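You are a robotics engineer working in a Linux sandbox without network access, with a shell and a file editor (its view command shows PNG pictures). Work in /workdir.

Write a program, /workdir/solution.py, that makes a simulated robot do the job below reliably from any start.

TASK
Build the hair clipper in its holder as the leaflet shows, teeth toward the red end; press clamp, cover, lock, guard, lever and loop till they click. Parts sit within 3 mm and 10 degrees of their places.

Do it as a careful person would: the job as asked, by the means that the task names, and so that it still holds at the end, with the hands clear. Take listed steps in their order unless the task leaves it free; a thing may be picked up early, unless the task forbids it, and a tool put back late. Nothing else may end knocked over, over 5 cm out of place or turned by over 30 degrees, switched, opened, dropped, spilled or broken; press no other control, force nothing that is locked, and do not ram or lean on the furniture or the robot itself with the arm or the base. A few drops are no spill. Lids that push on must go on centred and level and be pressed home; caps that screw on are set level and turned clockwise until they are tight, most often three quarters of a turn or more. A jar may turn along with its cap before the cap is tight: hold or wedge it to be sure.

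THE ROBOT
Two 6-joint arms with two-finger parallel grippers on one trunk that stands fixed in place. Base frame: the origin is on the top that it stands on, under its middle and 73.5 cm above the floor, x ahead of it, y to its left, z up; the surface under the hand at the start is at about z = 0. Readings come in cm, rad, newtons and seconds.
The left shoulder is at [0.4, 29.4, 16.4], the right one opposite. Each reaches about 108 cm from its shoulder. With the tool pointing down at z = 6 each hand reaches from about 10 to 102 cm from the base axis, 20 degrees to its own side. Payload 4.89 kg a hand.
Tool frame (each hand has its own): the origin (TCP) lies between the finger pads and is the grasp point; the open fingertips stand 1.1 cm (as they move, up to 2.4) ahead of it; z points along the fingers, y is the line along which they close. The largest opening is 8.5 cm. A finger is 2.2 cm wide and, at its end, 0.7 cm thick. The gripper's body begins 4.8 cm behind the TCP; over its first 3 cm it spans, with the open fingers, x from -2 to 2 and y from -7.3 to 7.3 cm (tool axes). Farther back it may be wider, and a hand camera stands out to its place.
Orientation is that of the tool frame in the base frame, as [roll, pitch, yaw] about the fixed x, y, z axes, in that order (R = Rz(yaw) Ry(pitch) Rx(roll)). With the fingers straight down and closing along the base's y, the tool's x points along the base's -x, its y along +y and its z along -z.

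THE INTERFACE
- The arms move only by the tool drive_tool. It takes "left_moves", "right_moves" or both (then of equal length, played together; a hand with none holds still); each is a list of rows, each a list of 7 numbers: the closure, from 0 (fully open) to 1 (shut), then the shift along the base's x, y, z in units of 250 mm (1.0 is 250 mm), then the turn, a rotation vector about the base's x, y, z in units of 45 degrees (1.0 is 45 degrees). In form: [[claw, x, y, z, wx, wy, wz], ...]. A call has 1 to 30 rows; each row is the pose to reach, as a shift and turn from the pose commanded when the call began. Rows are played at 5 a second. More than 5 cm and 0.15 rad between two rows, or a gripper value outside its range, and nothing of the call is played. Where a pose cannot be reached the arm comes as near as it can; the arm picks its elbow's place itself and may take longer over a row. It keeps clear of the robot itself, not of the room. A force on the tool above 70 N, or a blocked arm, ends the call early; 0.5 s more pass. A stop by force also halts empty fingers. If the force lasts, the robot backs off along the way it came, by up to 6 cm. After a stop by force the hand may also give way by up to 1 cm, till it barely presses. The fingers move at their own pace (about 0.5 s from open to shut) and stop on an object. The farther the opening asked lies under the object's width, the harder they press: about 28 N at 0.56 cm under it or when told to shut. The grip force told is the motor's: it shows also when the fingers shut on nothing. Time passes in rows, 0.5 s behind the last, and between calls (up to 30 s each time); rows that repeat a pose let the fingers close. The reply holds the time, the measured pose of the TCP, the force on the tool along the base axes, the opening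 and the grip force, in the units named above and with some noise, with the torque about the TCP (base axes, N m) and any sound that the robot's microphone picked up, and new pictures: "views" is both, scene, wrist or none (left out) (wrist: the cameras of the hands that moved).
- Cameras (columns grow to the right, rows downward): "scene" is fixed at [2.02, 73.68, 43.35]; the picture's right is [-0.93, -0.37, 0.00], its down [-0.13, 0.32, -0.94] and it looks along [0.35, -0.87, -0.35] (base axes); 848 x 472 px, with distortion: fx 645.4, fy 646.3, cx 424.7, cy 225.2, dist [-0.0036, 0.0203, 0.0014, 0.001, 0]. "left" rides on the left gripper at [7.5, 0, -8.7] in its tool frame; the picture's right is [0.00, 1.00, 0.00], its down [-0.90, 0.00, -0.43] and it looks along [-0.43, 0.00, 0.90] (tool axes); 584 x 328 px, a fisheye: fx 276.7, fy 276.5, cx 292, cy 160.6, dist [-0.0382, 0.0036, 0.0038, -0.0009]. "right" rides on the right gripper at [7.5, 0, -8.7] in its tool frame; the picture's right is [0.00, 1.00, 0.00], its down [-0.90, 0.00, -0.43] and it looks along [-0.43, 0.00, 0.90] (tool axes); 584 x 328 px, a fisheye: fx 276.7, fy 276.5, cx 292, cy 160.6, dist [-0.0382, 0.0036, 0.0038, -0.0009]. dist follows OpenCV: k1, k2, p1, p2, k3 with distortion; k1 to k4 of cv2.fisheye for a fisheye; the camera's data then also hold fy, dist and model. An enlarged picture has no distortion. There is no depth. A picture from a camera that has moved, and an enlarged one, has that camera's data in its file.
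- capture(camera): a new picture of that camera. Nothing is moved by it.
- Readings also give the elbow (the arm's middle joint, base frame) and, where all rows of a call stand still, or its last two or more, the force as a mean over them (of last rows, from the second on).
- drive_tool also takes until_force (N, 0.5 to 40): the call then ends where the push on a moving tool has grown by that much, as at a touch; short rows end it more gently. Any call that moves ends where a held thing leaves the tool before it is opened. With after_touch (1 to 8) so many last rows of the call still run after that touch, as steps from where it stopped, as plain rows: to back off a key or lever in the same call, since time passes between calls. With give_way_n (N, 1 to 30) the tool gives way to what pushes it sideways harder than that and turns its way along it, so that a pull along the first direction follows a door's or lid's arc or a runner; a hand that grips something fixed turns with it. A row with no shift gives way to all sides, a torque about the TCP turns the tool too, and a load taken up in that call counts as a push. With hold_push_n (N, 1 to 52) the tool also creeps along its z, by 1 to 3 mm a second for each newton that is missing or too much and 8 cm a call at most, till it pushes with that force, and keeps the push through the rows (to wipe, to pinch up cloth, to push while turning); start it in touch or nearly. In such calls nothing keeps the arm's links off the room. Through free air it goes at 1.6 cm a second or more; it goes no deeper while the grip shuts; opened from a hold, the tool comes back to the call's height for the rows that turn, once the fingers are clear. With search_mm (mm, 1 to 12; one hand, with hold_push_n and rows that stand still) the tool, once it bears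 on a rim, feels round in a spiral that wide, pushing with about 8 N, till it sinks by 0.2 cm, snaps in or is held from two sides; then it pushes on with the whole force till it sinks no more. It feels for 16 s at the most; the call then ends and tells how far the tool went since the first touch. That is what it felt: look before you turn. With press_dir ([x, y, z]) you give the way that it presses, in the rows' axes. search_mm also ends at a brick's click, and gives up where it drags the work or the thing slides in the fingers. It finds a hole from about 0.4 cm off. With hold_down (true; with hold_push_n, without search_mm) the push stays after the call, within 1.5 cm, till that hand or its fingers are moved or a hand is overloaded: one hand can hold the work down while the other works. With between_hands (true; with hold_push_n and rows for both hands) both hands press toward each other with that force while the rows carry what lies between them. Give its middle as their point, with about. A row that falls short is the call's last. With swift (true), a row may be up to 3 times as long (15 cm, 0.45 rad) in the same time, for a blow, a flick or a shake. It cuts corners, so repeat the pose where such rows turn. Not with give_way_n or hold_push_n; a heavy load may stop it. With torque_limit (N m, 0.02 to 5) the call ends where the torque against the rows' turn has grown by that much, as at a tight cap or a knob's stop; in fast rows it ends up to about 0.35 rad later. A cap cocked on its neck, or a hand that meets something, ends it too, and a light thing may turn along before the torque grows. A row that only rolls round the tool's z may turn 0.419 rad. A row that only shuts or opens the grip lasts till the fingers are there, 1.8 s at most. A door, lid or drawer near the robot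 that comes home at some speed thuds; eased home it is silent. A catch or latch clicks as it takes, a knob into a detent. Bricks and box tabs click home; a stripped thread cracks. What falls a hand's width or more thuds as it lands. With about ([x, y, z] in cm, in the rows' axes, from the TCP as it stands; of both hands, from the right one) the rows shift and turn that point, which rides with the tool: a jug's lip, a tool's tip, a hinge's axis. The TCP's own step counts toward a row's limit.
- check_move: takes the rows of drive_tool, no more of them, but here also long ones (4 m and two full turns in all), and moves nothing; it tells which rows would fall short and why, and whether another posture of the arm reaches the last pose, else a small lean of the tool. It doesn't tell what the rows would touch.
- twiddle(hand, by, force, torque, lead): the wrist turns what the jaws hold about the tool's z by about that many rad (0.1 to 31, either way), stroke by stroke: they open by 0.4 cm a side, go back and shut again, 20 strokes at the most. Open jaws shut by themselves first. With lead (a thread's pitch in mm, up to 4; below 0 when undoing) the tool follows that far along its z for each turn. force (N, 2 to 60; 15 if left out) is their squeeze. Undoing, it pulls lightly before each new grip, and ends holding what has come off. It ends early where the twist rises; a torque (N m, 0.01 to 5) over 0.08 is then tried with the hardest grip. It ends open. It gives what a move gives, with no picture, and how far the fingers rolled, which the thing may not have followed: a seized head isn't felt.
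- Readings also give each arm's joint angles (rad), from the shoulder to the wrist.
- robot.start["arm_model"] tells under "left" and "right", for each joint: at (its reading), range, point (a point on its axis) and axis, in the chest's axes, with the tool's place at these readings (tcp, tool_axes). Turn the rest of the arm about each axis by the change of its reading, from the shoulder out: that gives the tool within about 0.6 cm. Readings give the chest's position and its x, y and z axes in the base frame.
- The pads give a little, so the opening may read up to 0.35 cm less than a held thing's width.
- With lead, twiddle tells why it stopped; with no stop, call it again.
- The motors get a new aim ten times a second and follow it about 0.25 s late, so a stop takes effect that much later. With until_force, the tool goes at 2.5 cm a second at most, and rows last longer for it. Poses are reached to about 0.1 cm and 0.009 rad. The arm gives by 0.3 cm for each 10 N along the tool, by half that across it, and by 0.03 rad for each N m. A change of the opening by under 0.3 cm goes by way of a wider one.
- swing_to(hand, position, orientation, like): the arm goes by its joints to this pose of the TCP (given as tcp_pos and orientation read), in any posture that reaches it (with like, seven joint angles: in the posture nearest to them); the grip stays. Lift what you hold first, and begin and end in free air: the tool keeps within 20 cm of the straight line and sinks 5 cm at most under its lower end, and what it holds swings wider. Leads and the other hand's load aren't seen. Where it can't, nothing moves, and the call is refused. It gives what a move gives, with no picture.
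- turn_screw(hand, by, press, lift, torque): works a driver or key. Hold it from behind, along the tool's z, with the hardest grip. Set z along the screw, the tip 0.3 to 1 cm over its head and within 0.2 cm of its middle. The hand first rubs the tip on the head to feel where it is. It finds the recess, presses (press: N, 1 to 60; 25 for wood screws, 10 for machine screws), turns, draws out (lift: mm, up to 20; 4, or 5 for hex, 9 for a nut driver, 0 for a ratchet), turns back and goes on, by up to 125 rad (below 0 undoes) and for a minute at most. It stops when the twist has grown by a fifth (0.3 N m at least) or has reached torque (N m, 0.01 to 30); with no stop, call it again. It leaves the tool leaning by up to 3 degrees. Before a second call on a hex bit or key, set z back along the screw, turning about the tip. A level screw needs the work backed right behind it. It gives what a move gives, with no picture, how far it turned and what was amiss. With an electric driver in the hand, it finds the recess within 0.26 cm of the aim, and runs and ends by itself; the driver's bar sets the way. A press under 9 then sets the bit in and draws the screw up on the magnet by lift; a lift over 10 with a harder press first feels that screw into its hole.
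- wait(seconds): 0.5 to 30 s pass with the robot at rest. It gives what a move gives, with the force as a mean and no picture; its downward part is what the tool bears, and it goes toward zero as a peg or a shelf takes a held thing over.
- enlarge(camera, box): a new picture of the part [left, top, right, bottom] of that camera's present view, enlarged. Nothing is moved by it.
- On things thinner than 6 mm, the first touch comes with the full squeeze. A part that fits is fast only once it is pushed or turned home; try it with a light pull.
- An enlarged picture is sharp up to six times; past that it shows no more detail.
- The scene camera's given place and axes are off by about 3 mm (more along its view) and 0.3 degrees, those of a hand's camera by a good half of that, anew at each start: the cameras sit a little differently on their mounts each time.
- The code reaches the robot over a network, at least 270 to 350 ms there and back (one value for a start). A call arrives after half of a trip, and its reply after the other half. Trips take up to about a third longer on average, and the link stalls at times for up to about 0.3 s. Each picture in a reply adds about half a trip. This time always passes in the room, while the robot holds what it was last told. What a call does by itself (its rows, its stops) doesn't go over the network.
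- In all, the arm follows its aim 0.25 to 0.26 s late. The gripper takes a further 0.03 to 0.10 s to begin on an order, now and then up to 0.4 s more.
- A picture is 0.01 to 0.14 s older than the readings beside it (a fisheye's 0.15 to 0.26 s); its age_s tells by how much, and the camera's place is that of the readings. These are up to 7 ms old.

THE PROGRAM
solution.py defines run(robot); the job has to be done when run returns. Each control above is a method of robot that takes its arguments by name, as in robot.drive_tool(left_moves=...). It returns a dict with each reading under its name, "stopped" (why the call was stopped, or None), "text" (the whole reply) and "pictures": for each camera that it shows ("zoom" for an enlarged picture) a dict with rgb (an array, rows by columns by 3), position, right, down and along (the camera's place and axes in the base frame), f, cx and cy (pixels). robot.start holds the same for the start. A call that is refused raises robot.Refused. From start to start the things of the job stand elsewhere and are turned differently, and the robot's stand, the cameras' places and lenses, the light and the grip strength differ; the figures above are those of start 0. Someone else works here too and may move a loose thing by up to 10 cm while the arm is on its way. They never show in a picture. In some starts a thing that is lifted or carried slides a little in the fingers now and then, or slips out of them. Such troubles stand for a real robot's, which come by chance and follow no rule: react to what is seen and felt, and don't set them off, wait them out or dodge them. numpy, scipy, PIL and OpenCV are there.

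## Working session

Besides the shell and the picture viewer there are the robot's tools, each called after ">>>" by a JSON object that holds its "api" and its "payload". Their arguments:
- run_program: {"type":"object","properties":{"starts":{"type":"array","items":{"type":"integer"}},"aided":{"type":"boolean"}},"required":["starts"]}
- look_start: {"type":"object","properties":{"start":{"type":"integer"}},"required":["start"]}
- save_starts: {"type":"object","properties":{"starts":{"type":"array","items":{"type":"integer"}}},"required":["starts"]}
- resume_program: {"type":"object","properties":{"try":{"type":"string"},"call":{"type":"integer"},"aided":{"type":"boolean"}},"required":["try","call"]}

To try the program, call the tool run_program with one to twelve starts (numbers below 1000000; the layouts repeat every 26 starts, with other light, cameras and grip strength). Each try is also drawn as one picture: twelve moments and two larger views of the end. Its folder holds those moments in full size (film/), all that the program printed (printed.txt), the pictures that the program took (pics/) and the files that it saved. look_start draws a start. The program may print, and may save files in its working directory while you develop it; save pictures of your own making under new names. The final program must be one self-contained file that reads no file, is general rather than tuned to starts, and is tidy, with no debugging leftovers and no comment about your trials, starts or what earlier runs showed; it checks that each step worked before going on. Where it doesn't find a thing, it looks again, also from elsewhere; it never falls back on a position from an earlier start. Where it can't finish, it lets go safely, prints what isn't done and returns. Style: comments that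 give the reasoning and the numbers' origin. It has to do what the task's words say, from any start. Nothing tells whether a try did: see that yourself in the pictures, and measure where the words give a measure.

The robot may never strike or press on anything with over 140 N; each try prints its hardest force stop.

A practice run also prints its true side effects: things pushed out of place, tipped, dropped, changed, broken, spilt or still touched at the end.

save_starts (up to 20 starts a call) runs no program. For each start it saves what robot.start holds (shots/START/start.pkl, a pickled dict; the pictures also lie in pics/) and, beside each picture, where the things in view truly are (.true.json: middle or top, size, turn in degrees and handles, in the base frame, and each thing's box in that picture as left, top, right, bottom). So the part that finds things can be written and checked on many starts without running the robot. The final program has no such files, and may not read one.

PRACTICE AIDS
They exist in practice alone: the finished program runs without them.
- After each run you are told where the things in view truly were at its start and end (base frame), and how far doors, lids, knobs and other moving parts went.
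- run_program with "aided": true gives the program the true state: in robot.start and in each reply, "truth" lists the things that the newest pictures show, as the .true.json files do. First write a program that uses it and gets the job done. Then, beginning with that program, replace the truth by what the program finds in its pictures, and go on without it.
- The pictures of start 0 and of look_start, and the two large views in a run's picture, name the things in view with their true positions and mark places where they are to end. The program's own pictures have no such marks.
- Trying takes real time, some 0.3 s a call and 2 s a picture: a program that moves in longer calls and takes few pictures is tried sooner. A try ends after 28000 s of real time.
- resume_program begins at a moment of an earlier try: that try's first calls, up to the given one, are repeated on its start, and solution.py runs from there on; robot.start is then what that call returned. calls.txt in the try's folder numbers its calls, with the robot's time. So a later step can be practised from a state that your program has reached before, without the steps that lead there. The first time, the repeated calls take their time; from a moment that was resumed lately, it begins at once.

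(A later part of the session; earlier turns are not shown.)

```bash
cd /workdir && python3 dev/odd.py '019_start9' 16; python3 dev/odd.py '019_start1?' 16;  grep -c "left the tool" runs/019*/log.txt | tr '\n' ' '
```

```text
##### 019_start9 [('-59.25', '[]')]
 == board t 231 call 84
    rec True q [.72 .34 .25] at [34.1, -15.6, 2.0] err [. -.1] -0
    grasp ('left', False, 0, 0) w 4.43 None
    rec True q [.72 .32 .29] at [34.1, -15.5, 2.0] err [. -.] 0
    grasp ('left', False, 0, 0) w 3.2
    inf [.02 . -. . . -.] q .63 w 3.2
    lower True off [.02 -.03 .27] F [.1 -.8 .4] w 3.2
    seated [.029 .039 . -. .015 -.004] .67 shell [-1.219 .05 .001]
    truth in seat [-.03 .02 .01] yaw -0 tilt 3 [4.4, 5.6]
##### 019_start10 [('-64.25', '[]')]
 == slider t 184 call 58
    rec True q [.73 .73 .72] at [46.8, 19.0, .9] err [-. .1] 0
    grasp ('left', False, 180, -15) w 1.19
    moved aside [44. 24.]
    rec True q [.81 .8 .8] at [44.0, 24.1, .9] err [. .] 1
    grasp ('left', False, 270, 0) w 1.21
    inf [-.01 -.01 . -. . -.] q .67 w 1.21
    lower True off [-.09 .01 .03] F [.8 .5 -.3] w 1.21
    seated [.036 -.002 . .002 .001 -.003] .67 shell [-1.312 -.03 -.002]
    truth in seat [-.04 -.06 .01] yaw 0 [3.4, 5.2]
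 == board t 249 call 103
    rec True q [.67 .3 .25] at [28.7, -25.8, 2.0] err [-. .] -0
    grasp ('left', False, 0, 0) w 3.2
    inf [-.09 -.02 .13 . . -.] q .63 w 3.2
    [288 128] went: [.19, .18, .03] SANK [-.9, .4, 1.4] 3.2
    lower False off [-.11 .17 .43] F [-.04 1. 7.82] w 3.2
    inf [.02 .03 -. . . .] q .64 w 3.2
    [312 134] went: [-.08, -.12, .01] [3.4, .8, 6.8] 3.2
    lower True off [.1 -.11 .4] F [-.04 -.37 7.88] w 3.2
    seated [.025 .004 . -.004 .009 .005] .66 shell [-1.193 -.022 -.001]
    truth in seat [.04 -.07 .] yaw 0 tilt 3 [4.4, 5.6]
 == motor t 316 call 138
    rec True q [.76 .75 .58] at [22.6, 25.0, .9] err [-. .] 0
    grasp ('right', False, 0, 0) w 2.39
    inf [.01 -. . . -. -.] q .81 w 2.39
    lower True off [-.12 -.04 .49] F [.8 .2 -.5] w 2.39
    seated [-.006 -.047 . .001 -.002 -.021] .41 shell [-1.195 -.055 .002]
    truth in seat [-.15 -.04 .22] yaw -0 tilt 11 [3.3, 5.7]
 == clamp t 395 call 185
    rec True q [.8 .8 .8] at [13.7, -20.6, .8] err [-. .] 0
    grasp ('left', False, 0, 0) w 3.18
    inf [.69 -. -.48 . -.56 -.] q .71 w 3.18
    lower False off [.15 .07 -.35] F [1.5 -1.1 9.4] w 3.18
    inf [.09 -.01 .05 . -.11 -.] q .83 w 3.18
    lower False off [.18 .01 -.34] F [. -1.2 14.6] w 3.18
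    inf [.02 -.01 . -. . -.] q .84 w 3.18
    lower False off [.08 .18 -.35] F [1.3 -1.4 14.4] w 3.18
    inf [-. -.01 . . . -.] q .85 w 3.18
    lower False off [.11 .11 -.37] F [1. -1.6 13.] w 3.18
    moved aside [20. -6.]
    rec False q [.41 .41 .33] truth [19.7, -6.1, .6] yaw 135.0 tilt 90
    search at [19.7, -6.1, .6] err [.2 -.1] 1 tilt 90
    ...
    rec False q [.32 .31 .31] truth [19.7, -6.1, .6] yaw 135.0 tilt 90
    truth in seat [-.95 -10.28 -4.21] yaw -135 tilt 90 [.0, 1.2]
    Stopped: it could not be picked up. Not built in: clamp, cover, block, gold plate, steel plate, lock, guard, lever, loop
##### 019_start11 [('-69.0', '[]')]
 == slider t 180 call 62
    rec True q [.86 .86 .86] at [26.2, 1.9, .9] err [.1 -.] 1
    grasp ('left', False, 180, 0) w 2.39 None
    rec False q [.05 .03 .03] truth [26.1, 9.1, .9] yaw 25.0
    search at [26.1, 9.1, .9] err [. -.1] 3
    rec True q [.85 .85 .85] at [26.1, 9.1, .9] err [. -.1] -0
    grasp ('left', False, 0, 0) w 1.2
    inf [.01 .03 .04 . -.05 -.] q .81 w 1.2
    [233 93] went: [.07, -.06, -.01] SANK [-.5, -.5, .1] 1.2
    lower True off [.08 .11 .09] F [-.4 -.47 7.5] w 1.2
    seated [.018 -.026 . -.001 .005 .004] .82 shell [-1.218 . .]
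    truth in seat [.01 .02 .02] yaw 0 [3.4, 5.2]
 == board t 237 call 97
    rec True q [.8 .25 .24] at [33.0, -29.2, 2.0] err [-. -.1] 0
    grasp ('left', False, 0, 0) w 4.49 None
    rec True q [.79 .79 .28] at [33.3, -29.2, 2.0] err [-. -.1] 0
    grasp ('left', False, 0, 0) w 3.22
    inf [-.05 -.01 -. -. . -.] q .73 w 3.22
    lower True off [-.09 -. .29] F [.7 .3 .8] w 3.22
    seated [.032 -.026 . -. .01 -.002] .69 shell [-1.287 -.011 -.007]
    truth in seat [-.02 .03 .01] yaw -1 tilt 3 [4.4, 5.6]
 == motor t 287 call 138
    rec True q [.49 .49 .4] at [28.5, -7.5, .9] err [-.2 .2] -89
    grasp ('left', True, 0, 45) w 4.4 None
    rec True q [.76 .37 .32] at [28.5, -7.5, .9] err [-.1 -.1] 0
    grasp ('left', False, 0, 45) w 2.38
    moved aside [19.885 -5.836]
    rec True q [.82 .82 .82] at [19.9, -6.0, .9] err [.1 -.] 0
    grasp ('left', False, 0, 0) w 2.4
    inf [.01 . -. -. -. -.] q .80 w 2.4
    lower True off [.08 -.07 .49] F [.1 .3 -.5] w 2.4
    seated [-.083 .067 . .001 -.007 .016] .32 shell [-1.33 -.01 -.007]
    truth in seat [.02 -.14 .33] yaw -3 tilt 11 [3.4, 5.8]
 == clamp t 385 call 204
    rec True q [.81 .81 .81] at [25.5, -2.1, .8] err [. -.] 0
    grasp ('left', False, 0, 0) w 3.17
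    inf [.03 -.02 -.06 . -.08 -.] q .77 w 3.17
    [440 226] went: [-.14, .33, -.16] [.5, -.9, 7.1] 3.17
    lower False off [-.41 -.24 -.09] F [1.4 .8 12.6] w 3.17
    inf [. .01 . . . -.] q .77 w 3.17
    [452 233] heard: snap [1.9, .3, 2.7] 3.17
    lower True off [.14 . -.04] F [1.9 .3 2.7] w 3.17
    seated [.009 .008 . .003 -. .008] .80 shell [-1.242 -.051 -.003]
    truth in seat [-.07 -.02 -.] yaw -180 [4.0, 5.6]
 == guard t 659 call 377
    truth in seat [11.03 -27.74 -5.36] yaw -80 [.0, 1.7]
    Stopped: no hand can get at it. Not built in: guard, lever, loop
##### 019_start12 [('-54.0', '[]')]
 == motor t 273 call 118
    rec True q [.86 .86 .49] at [26.4, 21.0, .9] err [. -.] 0
    grasp ('left', False, 0, 0) w 2.4
    inf [.01 .01 -. . -. .01] q .83 w 2.4
    lower True off [-.08 -.03 .48] F [.5 .5 .3] w 2.4
    seated [.014 .001 . .002 -.012 -.025] .33 shell [-1.304 .05 -.]
    truth in seat [-.06 -.09 .23] yaw 0 tilt 11 [3.3, 5.7]
 == battery t 302 call 138
    rec True q [.76 .58 .39] at [26.9, 3.7, 1.0] err [. .] 0
    grasp ('left', False, 0, -15) w 2.61
    moved aside [22.997 3.004]
    rec True q [.75 .47 .43] at [22.9, 3.0, 1.0] err [.1 -.] -0
    grasp ('left', False, 0, 0) w 2.58
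    inf [.01 . -.03 -. .03 .] q .76 w 2.58
    lower True off [-.04 .01 .14] F [.5 -.8 .7] w 2.58
    seated [-.045 .041 . -.002 .006 -.002] .81 shell [-1.308 .025 .002]
    truth in seat [-.06 .04 .07] yaw -0 [3.4, 5.3]
 == block t 438 call 225
    rec True q [.91 .91 .74] at [10.0, -2.9, .5] err [. .] -0
    grasp ('left', True, 180, 0) w 2.48
    moved aside [13.756 .251]
    rec True q [.88 .88 .69] at [14.0, .1, .5] err [.1 -.] -0
    grasp ('left', False, 0, 0) w 3.4
    inf [.06 -. -.1 . .02 -.] q .87 w 3.4
    [511 258] went: [-.15, -.08, .01] [6.9, 1.7, 5.5] 3.4
    lower True off [.18 -.11 -.08] F [.52 .46 7.33] w 3.4
    seated [.06 -.049 . .001 -.007 -.023] .52 shell [-1.231 -.055 -.003]
    truth in seat [.01 -.06 .06] yaw -2 [4.6, 5.5]
 == lock t 578 call 305
    rec True q [.82 .82 .52] at [42.5, -18.1, .5] err [. .] -0
    grasp ('left', False, 0, 0) w 3.4
    inf [.09 .05 -.09 -. .15 .] q .82 w 3.4
    lower False off [-.03 .06 .01] F [-.1 -1.9 1.] w 3.4
    inf [.01 .09 . . -. .] q .86 w 3.4
    lower False off [.03 -.03 .01] F [.4 -.5 2.] w 3.4
    inf [-.01 -.05 -. . -. -.] q .86 w 3.4
    lower False off [-. .03 -.] F [-.1 -1. 2.] w 3.4
    inf [-.02 .05 -. . -. -.] q .87 w 3.4
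    lower False off [-. -.03 -.04] F [.5 -.8 .8] w 3.4
    [666 360] LEFT [.0, -.2, .1] 2.62
    STOPPED at [34.8 -14.9 3.9] goals [[34.9, -4.8, 11.2], [35.0, -13.8, 11.2], [34.9, -14.9, 3.9]] e tool; the commanded pose is now the measured one
    search at [34.2, -14.4, .9] err [.1 .1] 0 tilt 12
    ...
    grasp ('left', False, 0, 0) w 4.69 None
    truth in seat [9.78 -.82 -5.33] yaw -166 tilt 25 [.0, 2.4]
    Stopped: it could not be picked up. Not built in: lock, guard, lever, loop
##### 019_start13 [('-60.0', '[]')]
##### 019_start14 [('-59.25', '[]')]
 == motor t 241 call 101
    rec True q [.53 .39 .36] at [9.6, 28.5, .9] err [-.2 -.] -0
    [260 107] right hand would fall short: row 1 (row 1: the arm would meet the robot's body; short by .7 cm and .0 rad; no clear posture reaches the last pose from here; it 
    rec True q [.82 .64 .44] at [9.6, 28.5, .9] err [.1 -.] -0
    [279 113] right hand would fall short: row 1 (row 1: the arm would meet the robot's body; short by 2.6 cm and .0 rad; no clear posture reaches the last pose from here; it
    rec True q [.81 .55 .39] at [9.6, 28.5, .9] err [.1 -.] -0
    grasp ('right', True, 0, 45) w 3.2
    moved aside [14.162 24.117]
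    rec True q [.72 .42 .38] at [13.9, 24.1, .9] err [-. .] -0
    grasp ('right', False, 0, 0) w 2.41
    inf [.03 .04 -. -. -. .01] q .77 w 2.41
    lower True off [.1 -.01 .53] F [.1 .2 .] w 2.41
    seated [-.058 -.031 . .003 -.01 -.02] .31 shell [-1.202 -.017 -.002]
    truth in seat [.05 -. .33] yaw -1 tilt 11 [3.4, 5.8]
 == clamp t 388 call 169
    rec True q [.75 .75 .74] at [21.4, 44.2, .8] err [-. .] -0
    grasp ('right', False, 0, 30) w 3.17
    moved aside [29. 30.]
    rec True q [.79 .79 .79] at [29.0, 30.1, .8] err [. -.1] -0
    grasp ('right', False, 0, 0) w 3.15
    inf [.25 .01 -.13 -. -.1 -.] q .70 w 3.15
    [478 210] went: [-.15, -.14, -.35] heard: snap SANK [-.1, -.4, -.1] 3.15
    lower True off [.13 -.15 -.17] F [.23 -.21 7.34] w 3.15
    seated [.006 .014 . .004 -.008 .005] .74 shell [-1.2 -.06 -.001]
    truth in seat [-.05 -.06 -.] yaw 180 [4.0, 5.6]
 == block t 511 call 232
    rec True q [.95 .76 .76] at [37.9, -5.8, .5] err [.1 -.] -0
    grasp ('right', True, 0, 0) w 2.48
    moved aside [40.873 -5.674]
    rec True q [.9 .9 .72] at [40.9, -6.0, .5] err [. -.1] -1
    grasp ('right', False, 0, 0) w 4.61 None
    rec True q [.95 .94 .76] at [40.9, -6.0, .5] err [. -.1] -1
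    grasp ('right', False, 0, 0) w 3.42
    inf [.05 .05 -.1 . -.02 -.] q .91 w 3.42
    lower True off [.01 .06 -.08] F [.6 -.6 .5] w 3.42
    seated [-.041 .034 . -. .014 .006] .68 shell [-1.236 .007 -.009]
    truth in seat [-.06 .03 .06] yaw 0 [4.6, 5.5]
##### 019_start15 [('-69.0', '[]')]
 == lock t 513 call 273
    rec True q [.85 .84 .84] at [17.5, -44.9, .5] err [.1 -.] 1
    grasp ('right', False, 180, 45) w 3.37
    moved aside [23. -30.]
    rec True q [.8 .8 .8] at [22.8, -30.0, .5] err [. .] 0
    grasp ('left', False, 0, 0) w 3.43
    inf [-.01 -. . . . -.] q .75 w 3.43
    lower True off [-.02 -.08 .06] F [-.3 -.5 -.4] w 3.43
    seated [.044 .002 . -.001 .012 .014] .83 shell [-1.254 .028 -.001]
    truth in seat [.01 -.05 .07] yaw 0 [6.1, 7.1]
 == guard t 598 call 316
    rec True q [.68 .67 .55] at [31.8, -49.3, .9] err [.1 .] -0
    grasp ('right', False, 0, 0) w 5.28
    inf [-. .04 -. . -. .] q .70 w 5.28
    [645 344] went: [-.04, -.13, -.63] heard: pop, snap SANK [-.7, -.3, 1.3] 5.28
    lower True off [.11 -.01 -.12] F [-.7 -1.11 5.01] w 5.28
    seated [-.016 .039 . .001 .008 .006] .71 shell [-1.254 .018 -.001]
    truth in seat [-.05 -.03 -.05] yaw 0 [5.3, 7.0]
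##### 019_start16 [('-59.0', '[]')]
 == slider t 172 call 56
    rec True q [.75 .75 .75] at [18.2, 4.7, .9] err [. .1] 1
    grasp ('left', False, 0, 0) w 2.46 None
    rec False q [.01 .01 .01] truth [23.4, -.6, .9] yaw 45.0
    search at [23.4, -.6, .9] err [.2 -.] 1
    rec True q [.79 .79 .79] at [23.4, -.6, .9] err [.1 -.] 0
    grasp ('left', False, 0, 0) w 1.22
    inf [.01 . .07 . -.06 -.] q .77 w 1.22
    [232 82] went: [-.17, .11, -.36] SANK [.9, -1.3, .7] 1.22
    lower True off [.01 -.16 .04] F [-.81 .16 7.49] w 1.22
    seated [.019 -.048 . -.002 .007 .007] .76 shell [-1.254 .054 .]
    truth in seat [-.02 -.12 .01] yaw 180 [3.4, 5.2]
 == board t 236 call 86
    rec True q [.82 .31 .28] at [29.9, -17.9, 2.0] err [.1 -.1] 0
    [248 94] LEFT [.5, -.5, -.1] 2.58
    grasp ('left', False, 0, 0) w 4.35 None
    rec True q [.83 .31 .28] at [29.9, -18.0, 2.0] err [.1 -.] -0
    grasp ('left', False, 0, 0) w 4.41 None
    rec True q [.83 .31 .31] at [29.9, -17.9, 2.0] err [.1 -.1] 0
    grasp ('left', False, 0, 0) w 3.18
    inf [-.04 . .1 . . -.] q .74 w 3.18
    lower True off [.01 -. .35] F [.5 -.6 1.4] w 3.18
    seated [-.004 .013 . .002 .016 .011] .71 shell [-1.262 .054 .]
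    truth in seat [-.01 -.01 .] yaw 1 tilt 3 [4.4, 5.6]
 == block t 445 call 223
    rec True q [.88 .88 .69] at [20.3, -38.2, .5] err [.1 -.1] 0
    grasp ('left', False, 180, -15) w 3.41
    moved aside [25.775 -30.268]
    rec True q [.92 .92 .74] at [26.1, -29.9, .5] err [. -.] 0
    grasp ('left', False, 0, 0) w 3.39
    inf [.05 .07 -.13 -. -.02 -.] q .89 w 3.39
    [509 254] went: [-.04, -.22, .03] SANK [.7, 1.6, 2.0] 3.39
    lower True off [.27 -.05 -.1] F [-.93 -2.16 6.04] w 3.39
    seated [.08 .003 . .001 .013 .018] .78 shell [-1.251 .098 -.009]
    truth in seat [.03 -.1 .05] yaw 0 [4.6, 5.5]
 == guard t 626 call 335
    rec True q [.69 .64 .63] at [12.4, -15.8, .9] err [. -.1] 1
    grasp ('left', False, 180, 0) w 5.3
    inf [-.13 -.09 .1 -. .02 .] q .71 w 5.3
    [660 353] went: [.04, -.02, -.61] heard: pop, snap SANK [-.3, -.2, .3] 5.3
    lower True off [.1 .03 -.06] F [-.35 -1.09 5.49] w 5.3
    seated [-.008 .036 . .001 -.003 -.006] .68 shell [-1.309 .084 -.009]
    truth in seat [-.01 -.08 -.06] yaw -1 [5.3, 7.0]
 == loop t 700 call 381
    rec True q [.79 .79 .55] at [20.7, 29.1, .5] err [.1 .] -0
    grasp ('right', False, 180, 0) w 1.98
    inf [.04 -.01 -. -. . .01] q .76 w 1.98
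    lower False off [-.06 .03 .6] F [.1 -.3 .2] w 1.98
    inf [-.03 .02 .09 . -.01 .] q .77 w 1.98
    lower True off [-. . .14] F [-.1 -.2 .3] w 1.98
    seated [-.034 .01 . -.001 .003 .005] .73 shell [-1.315 .057 -.009]
    truth in seat [.02 -.08 .1] yaw 0 [4.2, 5.1]
runs/019_start10/log.txt:0 runs/019_start11/log.txt:0 runs/019_start12/log.txt:1 runs/019_start13/log.txt:0 runs/019_start14/log.txt:0 runs/019_start15/log.txt:0 runs/019_start16/log.txt:1 runs/019_start5/log.txt:0 runs/019_start6/log.txt:0 runs/019_start7/log.txt:0 runs/019_start8/log.txt:0 runs/019_start9/log.txt:0 
```

```bash
cd /workdir && ls && wc -l src/*.py dev/*.py && cat mk
```

```text
dev
mk
pics
runs
shots
solution.py
src
start0
v
    11 src/00_head.py
   172 src/10_geom.py
   170 src/20_models.py
    71 src/25_parts.py
   180 src/30_vision.py
   173 src/40_arm.py
    91 src/50_room.py
   150 src/55_find.py
    56 src/60_holds.py
   360 src/80_job.py
    11 dev/aid.py
    66 dev/base0.py
    11 dev/col1.py
    97 dev/eng.py
    97 dev/eng_old.py
    22 dev/exp1.py
    20 dev/exp2.py
     6 dev/fake.py
    34 dev/fit2.py
    27 dev/fit3.py
    26 dev/fit_cover.py
    27 dev/fit_holder.py
    76 dev/fit_parts.py
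    49 dev/fit_shell.py
   101 dev/hooks.py
   109 dev/job1.py
    23 dev/lay.py
    15 dev/lib.py
    13 dev/mont.py
    20 dev/odd.py
    10 dev/plot.py
     6 dev/save.py
    17 dev/t1.py
    21 dev/t10.py
    19 dev/t2.py
    33 dev/t3.py
    13 dev/t4.py
    20 dev/t5.py
    12 dev/t6.py
    27 dev/t7.py
    20 dev/t8.py
    16 dev/t9.py
    14 dev/tab.py
  2512 total
#!/bin/bash
# mk hooks aid exp1 : builds solution.py from the sources and these dev files
cd /workdir; cat src/*.py > solution.py; for f in "$@"; do if [ -f dev/$f.py ]; then cat dev/$f.py; else echo "$f"; fi >> solution.py; done; python3 -m py_compile solution.py; rm -rf __pycache__
```

```bash
cd /workdir && cat src/00_head.py src/10_geom.py src/20_models.py src/25_parts.py
```

```text
"""Builds the hair clipper in its holder, in the order of the leaflet.

Lengths are cm, angles degrees unless a name says otherwise. Each thing has a frame of its
own with z up from its foot and x toward the teeth of the finished clipper. The hand's frame
is the tool's turned upright: y along the closing line, z up, the camera on its -x side.
"""
import cv2
import numpy as np
from scipy.spatial.transform import Rotation


# ---------------------------------------------------------------- poses

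def pose(x=0.0, y=0.0, z=0.0, yaw=0.0):
    """4x4 pose of an upright thing; cm and degrees."""
    T = np.eye(4)
    c, s = np.cos(np.radians(yaw)), np.sin(np.radians(yaw))
    T[:2, :2] = [[c, -s], [s, c]]
    T[:3, 3] = x, y, z
    return T


def twist(v):
    """4x4 pose from a shift (cm) and a rotation vector (rad)."""
    T = np.eye(4)
    T[:3, :3] = Rotation.from_rotvec(v[3:]).as_matrix()
    T[:3, 3] = v[:3]
    return T


def untwist(T):
    return np.r_[T[:3, 3], Rotation.from_matrix(T[:3, :3]).as_rotvec()]


def inv(T):
    return np.linalg.inv(T)


def apply(T, points):
    return np.asarray(points, float) @ T[:3, :3].T + T[:3, 3]


def yaw_of(T):
    return np.degrees(np.arctan2(T[1, 0] - T[0, 1], T[0, 0] + T[1, 1]))


def tilt_of(T):
    return np.degrees(np.arccos(np.clip(T[2, 2], -1, 1)))


def wrap(angle, period=360.0):
    return (angle + period / 2) % period - period / 2


def unit(v):
    return v / (np.linalg.norm(v, axis=-1, keepdims=True) + 1e-12)


# ---------------------------------------------------------------- shapes

CREASE, OUTLINE, MARK = 0, 1, 2


class Shape:
    """A thing as the cameras see it: edges to look for, and convex solids that hide them.

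    An edge lies between two faces and may be rounded. A CREASE shows whenever one of
    its faces does, an OUTLINE only where the surface turns away, a MARK lies in a face.
    """

    def __init__(self, spacing):
        self.spacing = spacing
        self.edges = []
        self.solids = []
        self.corners = []

    def edge(self, a, b, n1, n2, radius=0.0, kind=CREASE):
        self.edges.append(np.r_[a, b, n1, n2, radius, kind])

    def prism(self, outline, z0, z1, radius=0.0, smooth=False, creases=True, frame=None,
              edges="top side foot", solid=True):
        """The counter-clockwise outline drawn out from z0 to z1, its edges rounded by radius."""
        M = np.eye(3) if frame is None else np.array(frame, float).T
        P = np.array(outline, float)
        along = unit(np.roll(P, -1, 0) - P)
        out = np.c_[along[:, 1], -along[:, 0]]
        before = np.roll(out, 1, 0)
        core = P - radius * (out + before) / (1 + (out * before).sum(1))[:, None]
        up, kind = M[:, 2], CREASE if creases else OUTLINE
        for i in range(len(P)):
            a, b, n = core[i], core[(i + 1) % len(P)], M @ np.r_[out[i], 0]
            if "top" in edges:
                self.edge(M @ np.r_[a, z1 - radius], M @ np.r_[b, z1 - radius], n, up, radius, kind)
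            if "foot" in edges:
                self.edge(M @ np.r_[a, z0 + radius], M @ np.r_[b, z0 + radius], n, -up, radius, kind)
            if "side" in edges:
                self.edge(M @ np.r_[a, z0 + radius], M @ np.r_[a, z1 - radius], n, M @ np.r_[before[i], 0],
                          radius, OUTLINE if smooth else kind)
        if solid:
            normals = np.vstack([np.c_[out, np.zeros(len(P))], [0, 0, 1], [0, 0, -1]])
            self.solids.append((normals @ M.T, np.r_[(out * P).sum(1), z1, -z0] - 0.45 * radius - 0.01))
            self.corners.append(np.vstack([np.c_[P, np.full(len(P), z)] for z in (z0, z1)]) @ M.T)

    def box(self, x0, x1, y0, y1, z0, z1, radius=0.0, **options):
        (x0, x1), (y0, y1) = sorted((x0, x1)), sorted((y0, y1))
        self.prism([(x0, y0), (x1, y0), (x1, y1), (x0, y1)], z0, z1, radius, **options)

    def rod(self, x, y, r, z0, z1, radius=0.0, **options):
        self.prism(circle(x, y, r), z0, z1, radius, smooth=True, **options)

    def loft(self, rings):
        """A smooth skin over counter-clockwise rings, from the bottom up; only its outline shows."""
        R = np.array(rings, float)
        faces = unit(np.cross(np.roll(R, -1, 1)[:-1] - R[1:], np.roll(R, -1, 1)[1:] - R[:-1]))
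        faces = np.concatenate([np.tile([0, 0, -1.0], (1, R.shape[1], 1)), faces,
                                np.tile([0, 0, 1.0], (1, R.shape[1], 1))])
        for k, i in np.ndindex(R.shape[:2]):
            self.edge(R[k, i], R[k, (i + 1) % R.shape[1]], faces[k, i], faces[k + 1, i], kind=OUTLINE)
            if k:
                self.edge(R[k - 1, i], R[k, i], faces[k, i - 1], faces[k, i], kind=OUTLINE)
        self.corners.append(R.reshape(-1, 3))

    def mark(self, points, normal=(0, 0, 1), closed=True):
        P = np.array(points, float)
        for i in range(len(P) - (not closed)):
            self.edge(P[i], P[(i + 1) % len(P)], normal, normal, 0.0, MARK)

    def hole(self, x, y, r, z, normal=(0, 0, 1)):
        self.mark(np.c_[circle(x, y, r), np.full(20, z)], normal)

    def finish(self, samples=None):
        """Spread points along the edges."""
        E = np.array(self.edges)
        if samples is None:
            count = np.maximum(1, np.round(np.linalg.norm(E[:, 3:6] - E[:, :3], axis=1) / self.spacing)).astype(int)
            samples = np.repeat(np.arange(len(E)), count), np.concatenate([(np.arange(n) + 0.5) / n for n in count])
        self.samples = samples
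        E = E[samples[0]]
        self.points = E[:, :3] + (E[:, 3:6] - E[:, :3]) * samples[1][:, None]
        self.tangents = unit(E[:, 3:6] - E[:, :3])
        self.n1, self.n2, self.radius, self.kind = E[:, 6:9], E[:, 9:12], E[:, 12], E[:, 13]
        self.hull = np.vstack(self.corners)
        self.middle = (self.hull.min(0) + self.hull.max(0)) / 2
        self.reach = np.linalg.norm(self.hull - self.middle, axis=1).max()
        grid = self.middle + np.ptp(self.hull, axis=0) * (np.array(list(np.ndindex(11, 11, 5))) - [5, 5, 2]) / [11, 11, 5]
        self.inner = grid[np.any([(grid @ normals.T < offsets).all(1) for normals, offsets in self.solids], axis=0)]
        return self

    def hides(self, points, eye):
        """Which points (own frame) have one of the solids between them and the eye."""
        ray = eye - points
        start = points + 0.03 * unit(ray)
        hidden = np.zeros(len(points), bool)
        for normals, offsets in self.solids:
            room, speed = offsets - start @ normals.T, ray @ normals.T
            t = room / np.where(np.abs(speed) < 1e-9, 1e-9, speed)
            enter = np.where(speed <= -1e-9, t, 0).max(1)
            leave = np.where(speed > -1e-9, t, 1).min(1)
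            hidden |= np.maximum(enter, 0) < leave
        return hidden

    def facing(self, eye):
        """The points as an eye (own frame) sees them on the rounded edges, and which of them face it."""
        view = unit(eye - self.points)
        front1, front2 = (self.n1 * view).sum(1) > 0.02, (self.n2 * view).sum(1) > 0.02
        between = unit(self.n1 + self.n2)
        grazing = unit(np.cross(self.tangents, view))
        grazing *= np.sign((grazing * between).sum(1))[:, None]
        outline = front1 != front2
        points = self.points + self.radius[:, None] * np.where(outline[:, None], grazing, between)
        return points, outline | (front1 & front2 & (self.kind != OUTLINE))


def circle(x, y, r, n=20):
    a = np.arange(n) * 2 * np.pi / n
    r = r / np.cos(np.pi / n)
    return np.c_[x + r * np.cos(a), y + r * np.sin(a)]


ALONG_X = [(0, 0, 1), (0, -1, 0), (1, 0, 0)]    # outline in (z, -y), drawn out along x
ALONG_Y = [(1, 0, 0), (0, 0, 1), (0, -1, 0)]    # outline in (x, z), drawn out along -y


# ---------------------------------------------------------------- the things
# All sizes were measured on the things themselves, in enlarged pictures from several sides.

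# Half of the line where shell and cover meet, outside and inside, and half of the head; (x, y).
RIM = np.array([(-7.06, 0), (-7.01, .91), (-6.77, 1.42), (-6.23, 1.77), (-5.51, 2.0), (-4.5, 2.11), (-3, 2.24),
                (-1.5, 2.27), (0, 2.27), (1, 2.26), (2, 2.18), (3.5, 2.1), (4.5, 2.15), (5.2, 2.2), (5.71, 2.13),
                (5.89, 1.85), (5.87, 0)])
RIM_INSIDE = np.array([(-6.74, 0), (-6.72, .81), (-6.53, 1.22), (-6.08, 1.5), (-5.46, 1.7), (-4.5, 1.8), (-3, 1.93),
                       (-1.5, 1.97), (0, 1.97), (1, 1.96), (2, 1.88), (3.5, 1.79), (4.5, 1.85), (5.2, 1.88),
                       (5.51, 1.76), (5.64, 1.3), (5.66, 0)])
HEAD = np.array([(5.85, 1.62), (5.96, 2.03), (6.38, 2.23), (7, 2.25), (7.71, 2.21), (8.26, 2.09), (8.59, 1.69),
                 (8.64, 1.0)])
# The shell's ribs as (x0, x1, y0, y1, top); one with y0 > 0 has a twin on the other side.
RIBS = [(-6.34, -6.1, -.7, .7, 1.0), (-3.74, -2.15, 1.35, 1.59, 1.0), (-1.2, -.95, -.8, .8, 1.2),
        (-.29, 0, -.5, .5, .71), (.36, 1.05, .65, .84, .71), (1.3, 1.59, -.5, .5, .71), (2.04, 2.29, -.79, .79, .91),
        (2.95, 4.54, 1.24, 1.65, 1.0), (5.2, 5.44, .7, 1.3, .91), (-5.04, -4.65, 1.56, 1.72, 2.0),
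        (5.15, 5.54, 1.66, 1.82, 2.0)]


def mirrored(half):
    return np.vstack([half * [1, -1], half[::-1]])


def holder_shape():
    s = Shape(0.3)
    s.box(-11.48, 11.48, -4.48, 4.48, 0, 1.175, 0.09)
    s.box(-9.18, 8.36, -2.97, 2.97, 1.1, 2.975, 0.09, edges="top side")
    s.box(7.48, 8.28, -1.57, 1.57, 2.9, 3.86, 0.04, edges="top side")
    s.box(-9.08, -8.38, -1.15, 1.15, 2.9, 3.64, 0.04, edges="top side")
    for side in (1, -1):
        for x in (5.6, -2.8):
            s.box(x - 0.67, x + 0.67, side * 2.36, side * 2.95, 2.9, 3.87, 0.04, edges="top side")
        for x in (10.4, -10.4):
            s.rod(x, side * 3.3, 0.4, 1.15, 1.35, 0.02, edges="top")
    return s.finish()


def rest_shape():
    s = Shape(0.3)
    s.box(-9, 9, -2.2, 2.2, 0, 0.5, 0.08)
    for side in (1, -1):
        s.box(-8.7, 8.7, side * 0.41, side * 0.79, 0.4, 1.4, 0.05, edges="top side")
    return s.finish()


def shell_shape():
    s = Shape(0.15)
    for side in (1, -1):
        outer, inner = RIM * [1, side], RIM_INSIDE * [1, side]
        for line in (outer, inner):
            s.mark(np.c_[line, np.full(len(line), 1.61)], closed=False)
        corners = [0, 1, 3, 5, 8, 11, 13, 15, 16]
        for i, j in zip(corners, corners[1:]):
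            s.prism(np.array([outer[i], inner[i], inner[j], outer[j]])[::side], 0.1, 1.57, edges="")
        s.rod(-0.15, side * 1.15, 0.275, 0.4, 1.47, 0.02, edges="top side")
        s.rod(-0.15, side * 1.15, 0.148, 1.47, 2.04, 0.1, creases=False, edges="top side")
        s.rod(7.05, side * 1.1, 0.195, 1.6, 3.49, 0.18, creases=False, edges="top side")
    s.prism(mirrored(HEAD), 0.1, 1.61, 0.05, smooth=True, edges="top")
    s.box(-6.5, 6, -1.8, 1.8, 0, 0.3, edges="")
    for x0, x1, y0, y1, top in RIBS:
        for side in (1, -1)[:1 + (y0 > 0)]:
            s.box(x0, x1, side * y0, side * y1, 0.35, top, 0.04, edges="top")
    s.box(-8.6, -6.9, -0.67, 0.67, 0.8, 1.16, 0.05, edges="top")
    s.box(3.8, 5.13, -3.67, -2.0, 0.8, 1.16, 0.05, edges="top")
    for x, y in ((-8.0, 0), (4.45, -3.05)):
        s.rod(x, y, 0.195, 1.16, 1.94, 0.18, creases=False, edges="top side")
    return s.finish()


def cover_shape():
    s = Shape(0.15)
    rim = mirrored(RIM[1:-1])
    levels = [(0, 1, 0, 0), (.97, .98, .02, .02), (1.36, .955, .19, .22), (1.69, .87, .53, .46), (1.96, .4, 1.0, .75)]
    s.loft([np.c_[np.interp(rim[:, 0], [-7.2, -4.5, 4.5, 6.1], [tail - 7.2, 0.3 * tail - 4.5, 4.5, 6.1 - front]),
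                  rim[:, 1] * width, np.full(len(rim), z)] for z, width, tail, front in levels])
    s.mark([(-3.75, -0.9, 1.99), (2.25, -0.9, 1.99), (2.25, 0.9, 1.99), (-3.75, 0.9, 1.99)])
    s.prism(mirrored(np.array([(-6.85, .85), (-6.1, 1.6), (-4.5, 1.95), (5.7, 1.95)])), 0.05, 1.3, edges="")
    s.box(-6.1, 5.3, -1.5, 1.5, 1.3, 1.75, edges="")
    return s.finish()


def slider_shape():
    s = Shape(0.07)
    s.box(-0.6, 0.6, -0.6, 0.6, 0, 1.0, 0.1)
    s.rod(0, 0, 0.3, 0.95, 1.82, 0.15, edges="top side")
    return s.finish()


def board_shape():
    s = Shape(0.1)
    s.box(-1.3, 1.3, -1.6, 1.6, 0, 0.16, 0.01, edges="top")
    s.hole(0, 0, 0.38, 0.16)
    for side in (1, -1):
        s.hole(-0.8, side * 1.15, 0.206, 0.16)
    s.box(0.51, 1.24, -1.08, 0.29, 0.16, 1.06, 0.02)
    s.rod(0.885, 0.9, 0.3, 0.16, 0.97, 0.03, edges="top side")
    for x, y in ((-0.95, 0), (-0.95, 0.4), (-0.95, -0.4), (-0.05, 1.02), (-0.05, -1.02)):
        s.box(x - 0.15, x + 0.15, y - 0.08, y + 0.08, 0.16, 0.22, edges="top", solid=False)
    return s.finish()


def motor_shape():
    s = Shape(0.1)
    section = mirrored(np.array([(0, .79), (.44, 1.12), (.9, 1.19), (1.36, 1.12), (1.8, .79)]))
    s.prism(section, -0.91, 1.39, 0.02, smooth=True, frame=ALONG_X)
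    s.prism(section, -1.39, -0.91, 0.02, smooth=True, frame=ALONG_X, edges="side foot")
    s.rod(0.88, 0, 0.4, 1.49, 1.79, 0.02, frame=ALONG_X)
    return s.finish()


def battery_shape():
    s = Shape(0.12)
    s.box(-2.39, 2.39, -1.3, 1.3, 0, 1.9, 0.45, creases=False)
    s.box(1.8, 2.4, -0.74, 0.74, 0.5, 1.92, 0.05)
    return s.finish()


def clamp_shape():
    s = Shape(0.1)
    s.box(-0.6, 0.6, -1.575, 1.575, 1.28, 1.62, 0.09)
    for side in (1, -1):
        s.box(-0.6, 0.6, side * 1.26, side * 1.575, 0, 1.35, 0.09, edges="side foot")
    return s.finish()


def pinned_shape(x0, x1, half_width, height, teeth=0.0):
    """The block and the two plates: a slab with a hole for each of the head's pins."""
    s = Shape(0.1)
    s.box(x0, x1, -half_width, half_width, 0, height, 0.02, edges="top" if teeth else "top side foot")
    for side in (1, -1):
        s.hole(0, side * 1.1, 0.255, height)
    if teeth:
        s.box(x1, x1 + teeth, 0.05 - half_width, half_width - 0.05, 0, height - 0.08, edges="")
    return s.finish()


def lock_shape():
    s = Shape(0.1)
    s.box(-0.7, 0.7, -1.7, 1.7, 0, 0.98, 0.1)
    return s.finish()


def guard_shape():
    s = Shape(0.2)
    s.box(-1.78, 0.2, -2.61, 2.61, 0.62, 0.87, 0.03)
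    fin = [(-1.58, .82), (1.11, .09), (1.71, .45), (.8, 1.67), (-.63, 1.67), (-1.58, 1.16)]
    for k in range(-5, 6):
        s.prism(fin, 0.51 * k - 0.077, 0.51 * k + 0.077, frame=ALONG_Y, edges="top foot")
    for side in (1, -1):
        s.box(-1.78, 0.11, side * 2.32, side * 2.61, 0, 0.65, 0.03, edges="side foot")
    return s.finish()


def lever_shape():
    s = Shape(0.1)
    s.rod(0, 0, 0.596, 0, 0.86, 0.09)
    s.hole(0, 0, 0.235, 0.86)
    s.box(-3.3, -0.4, -0.39, 0.195, 0, 0.84, 0.1)
    s.box(-3.4, -2.71, -0.77, 0.2, 0, 1.05, 0.15)
    return s.finish()


def loop_shape():
    s = Shape(0.1)
    for x, outside, inside in ((0, 0.585, 0.234), (-1.435, 0.99, 0.64)):
        s.rod(x, 0, outside, 0, 0.89, 0.08)
        s.hole(x, 0, inside, 0.89)
    return s.finish()


SHELL_IN_HOLDER = pose(-1.23, 0, 3.0)


class Part:
    """A part and how it is handled.

    seat: its place in the shell. grip: where the fingertips end on it, and
    what they span there. cross: the same for a second grip, to move it out of a tight spot.
    entry: how far over its seat it first meets anything. drop: how far over its seat it is let go, where the
    fingertips would meet the rim first. fold: in how many turns it looks the same. pivots: its hole lies so far
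    beside the grip that it hides its pin from close by, and that 4 N on the pin turn it in the fingers.
    """

    def __init__(self, name, shape, seat, grip, cross, entry, drop=0.0, fold=1, clicks=False, on_rest=False,
                 pivots=False):
        self.name, self.shape, self.seat, self.grip, self.cross = name, shape, seat, grip, cross
        self.entry, self.drop, self.fold, self.clicks, self.on_rest = entry, drop, fold, clicks, on_rest
        self.pivots = pivots
        self.low, self.high = shape.hull.min(0), shape.hull.max(0)
        self.size = np.sort((self.high - self.low)[:2])
        self.box = self.low + (self.high - self.low) * np.array(list(np.ndindex(5, 2, 2))) / [4, 1, 1]


def leaflet_steps():
    """The parts in the leaflet's order."""
    return [
        # Between the holder's side stops and clear of the lever's tab.
        Part("shell", shell_shape(), pose(), (pose(1.2, 0, 0.55), 4.5), (pose(-2, 0, 0.3), 4.5), 0.9),
        # The fingers stand ahead of the board's posts and over the ribs.
        Part("slider", slider_shape(), pose(0.65, 0, 0.38), (pose(0.75, 0, 0.62), 1.2), (pose(0, 0, 0.2), 1.2), 0.35,
             fold=4),
        Part("board", board_shape(), pose(0.65, 0, 1.47), (pose(0, 0, -0.12), 3.2), (pose(0, 0, 0.03, 90), 2.6), 0.75,
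             drop=0.27, on_rest=True),
        Part("motor", motor_shape(), pose(3.75, 0, 0.38), (pose(0, 0, 0.7), 2.38), (pose(0.2, 0, 0.3, 90), 3.18), 0.7,
             drop=0.53),
        Part("battery", battery_shape(), pose(-3.65, 0, 0.38), (pose(0.3, 0, 1.05), 2.6), (pose(0, 0, 0.3, 90), 4.8),
             0.9, drop=0.2),
        Part("clamp", clamp_shape(), pose(3.75, 0, 1.0), (pose(0, 0, 0.85), 3.15), (pose(0, 0, 0.5, 90), 1.2), 1.2,
             fold=2, clicks=True),
        Part("cover", cover_shape(), pose(0, 0, 1.6), (pose(-0.5, 0, 0.3), 4.55), (pose(-2, 0, 0.2), 4.55), 1.0,
             clicks=True),
        Part("block", pinned_shape(-0.9, 1.6, 1.7, 0.9), pose(7.05, 0, 1.6), (pose(0.35, 0, 0.2), 3.4),
             (pose(0.35, 0, 0.15, 90), 2.5), 1.9),
        Part("gold plate", pinned_shape(-0.8, 2.3, 2.0, 0.24, 0.5), pose(7.05, 0, 2.5), (pose(0.6, 0, -0.2), 4.0),
             (pose(1.0, 0, 0.03, 90), 3.6), 1.0, on_rest=True),
        Part("steel plate", pinned_shape(-1.0, 2.7, 2.3, 0.3, 0.5), pose(7.05, 0, 2.75), (pose(0.7, 0, -0.2), 4.6),
             (pose(1.1, 0, 0.03, 90), 4.2), 0.75, on_rest=True),
        Part("lock", lock_shape(), pose(7.05, 0, 3.05), (pose(0.25, 0, 0.25), 3.4), (pose(0, 0, 0.15, 90), 1.4), 0.45,
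             fold=2, clicks=True),
        Part("guard", guard_shape(), pose(9.74, 0, 2.43), (pose(-0.6, 0, 0.15), 5.28), (pose(0, 0, 0.2, 90), 3.5), 0.65,
             clicks=True),
        # Held by its ends: no finger fits between it and the cover.
        Part("lever", lever_shape(), pose(4.45, -3.05, 1.16), (pose(-1.4, -0.55, 0.2, 90), 4.0),
             (pose(-1.6, -0.1, 0.15), 0.6), 0.8, clicks=True),
        # Held by the large ring: beside the small one the fingers would meet the shell.
        Part("loop", loop_shape(), pose(-8.0, 0, 1.16), (pose(-1.435, 0, 0.15), 1.98), (pose(-0.92, 0, 0.15, 90), 3.0),
             0.8, clicks=True, pivots=True),
    ]


def hand_shape(width):
    """The fingers and their links, as far as they hide things from the hand's camera."""
    s, tip = Shape(1.0), -tip_depth(width)
    for side in (1, -1):
        s.box(-1.2, 1.2, side * (width / 2 - 0.02), side * (width / 2 + 0.85), tip - 0.05, tip + 4)
        s.box(-0.9, 0.9, side * width / 2, side * (width / 2 + 1.5), tip + 1.2, tip + 4, edges="")
        s.box(-2.0, 2.0, side * (width / 2 - 0.1), side * (width / 2 + 3.6), tip + 3.6, 8, edges="")
    s.box(-2.0, 2.0, -7, 7, 4.6, 8, edges="")
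    return s.finish()
```

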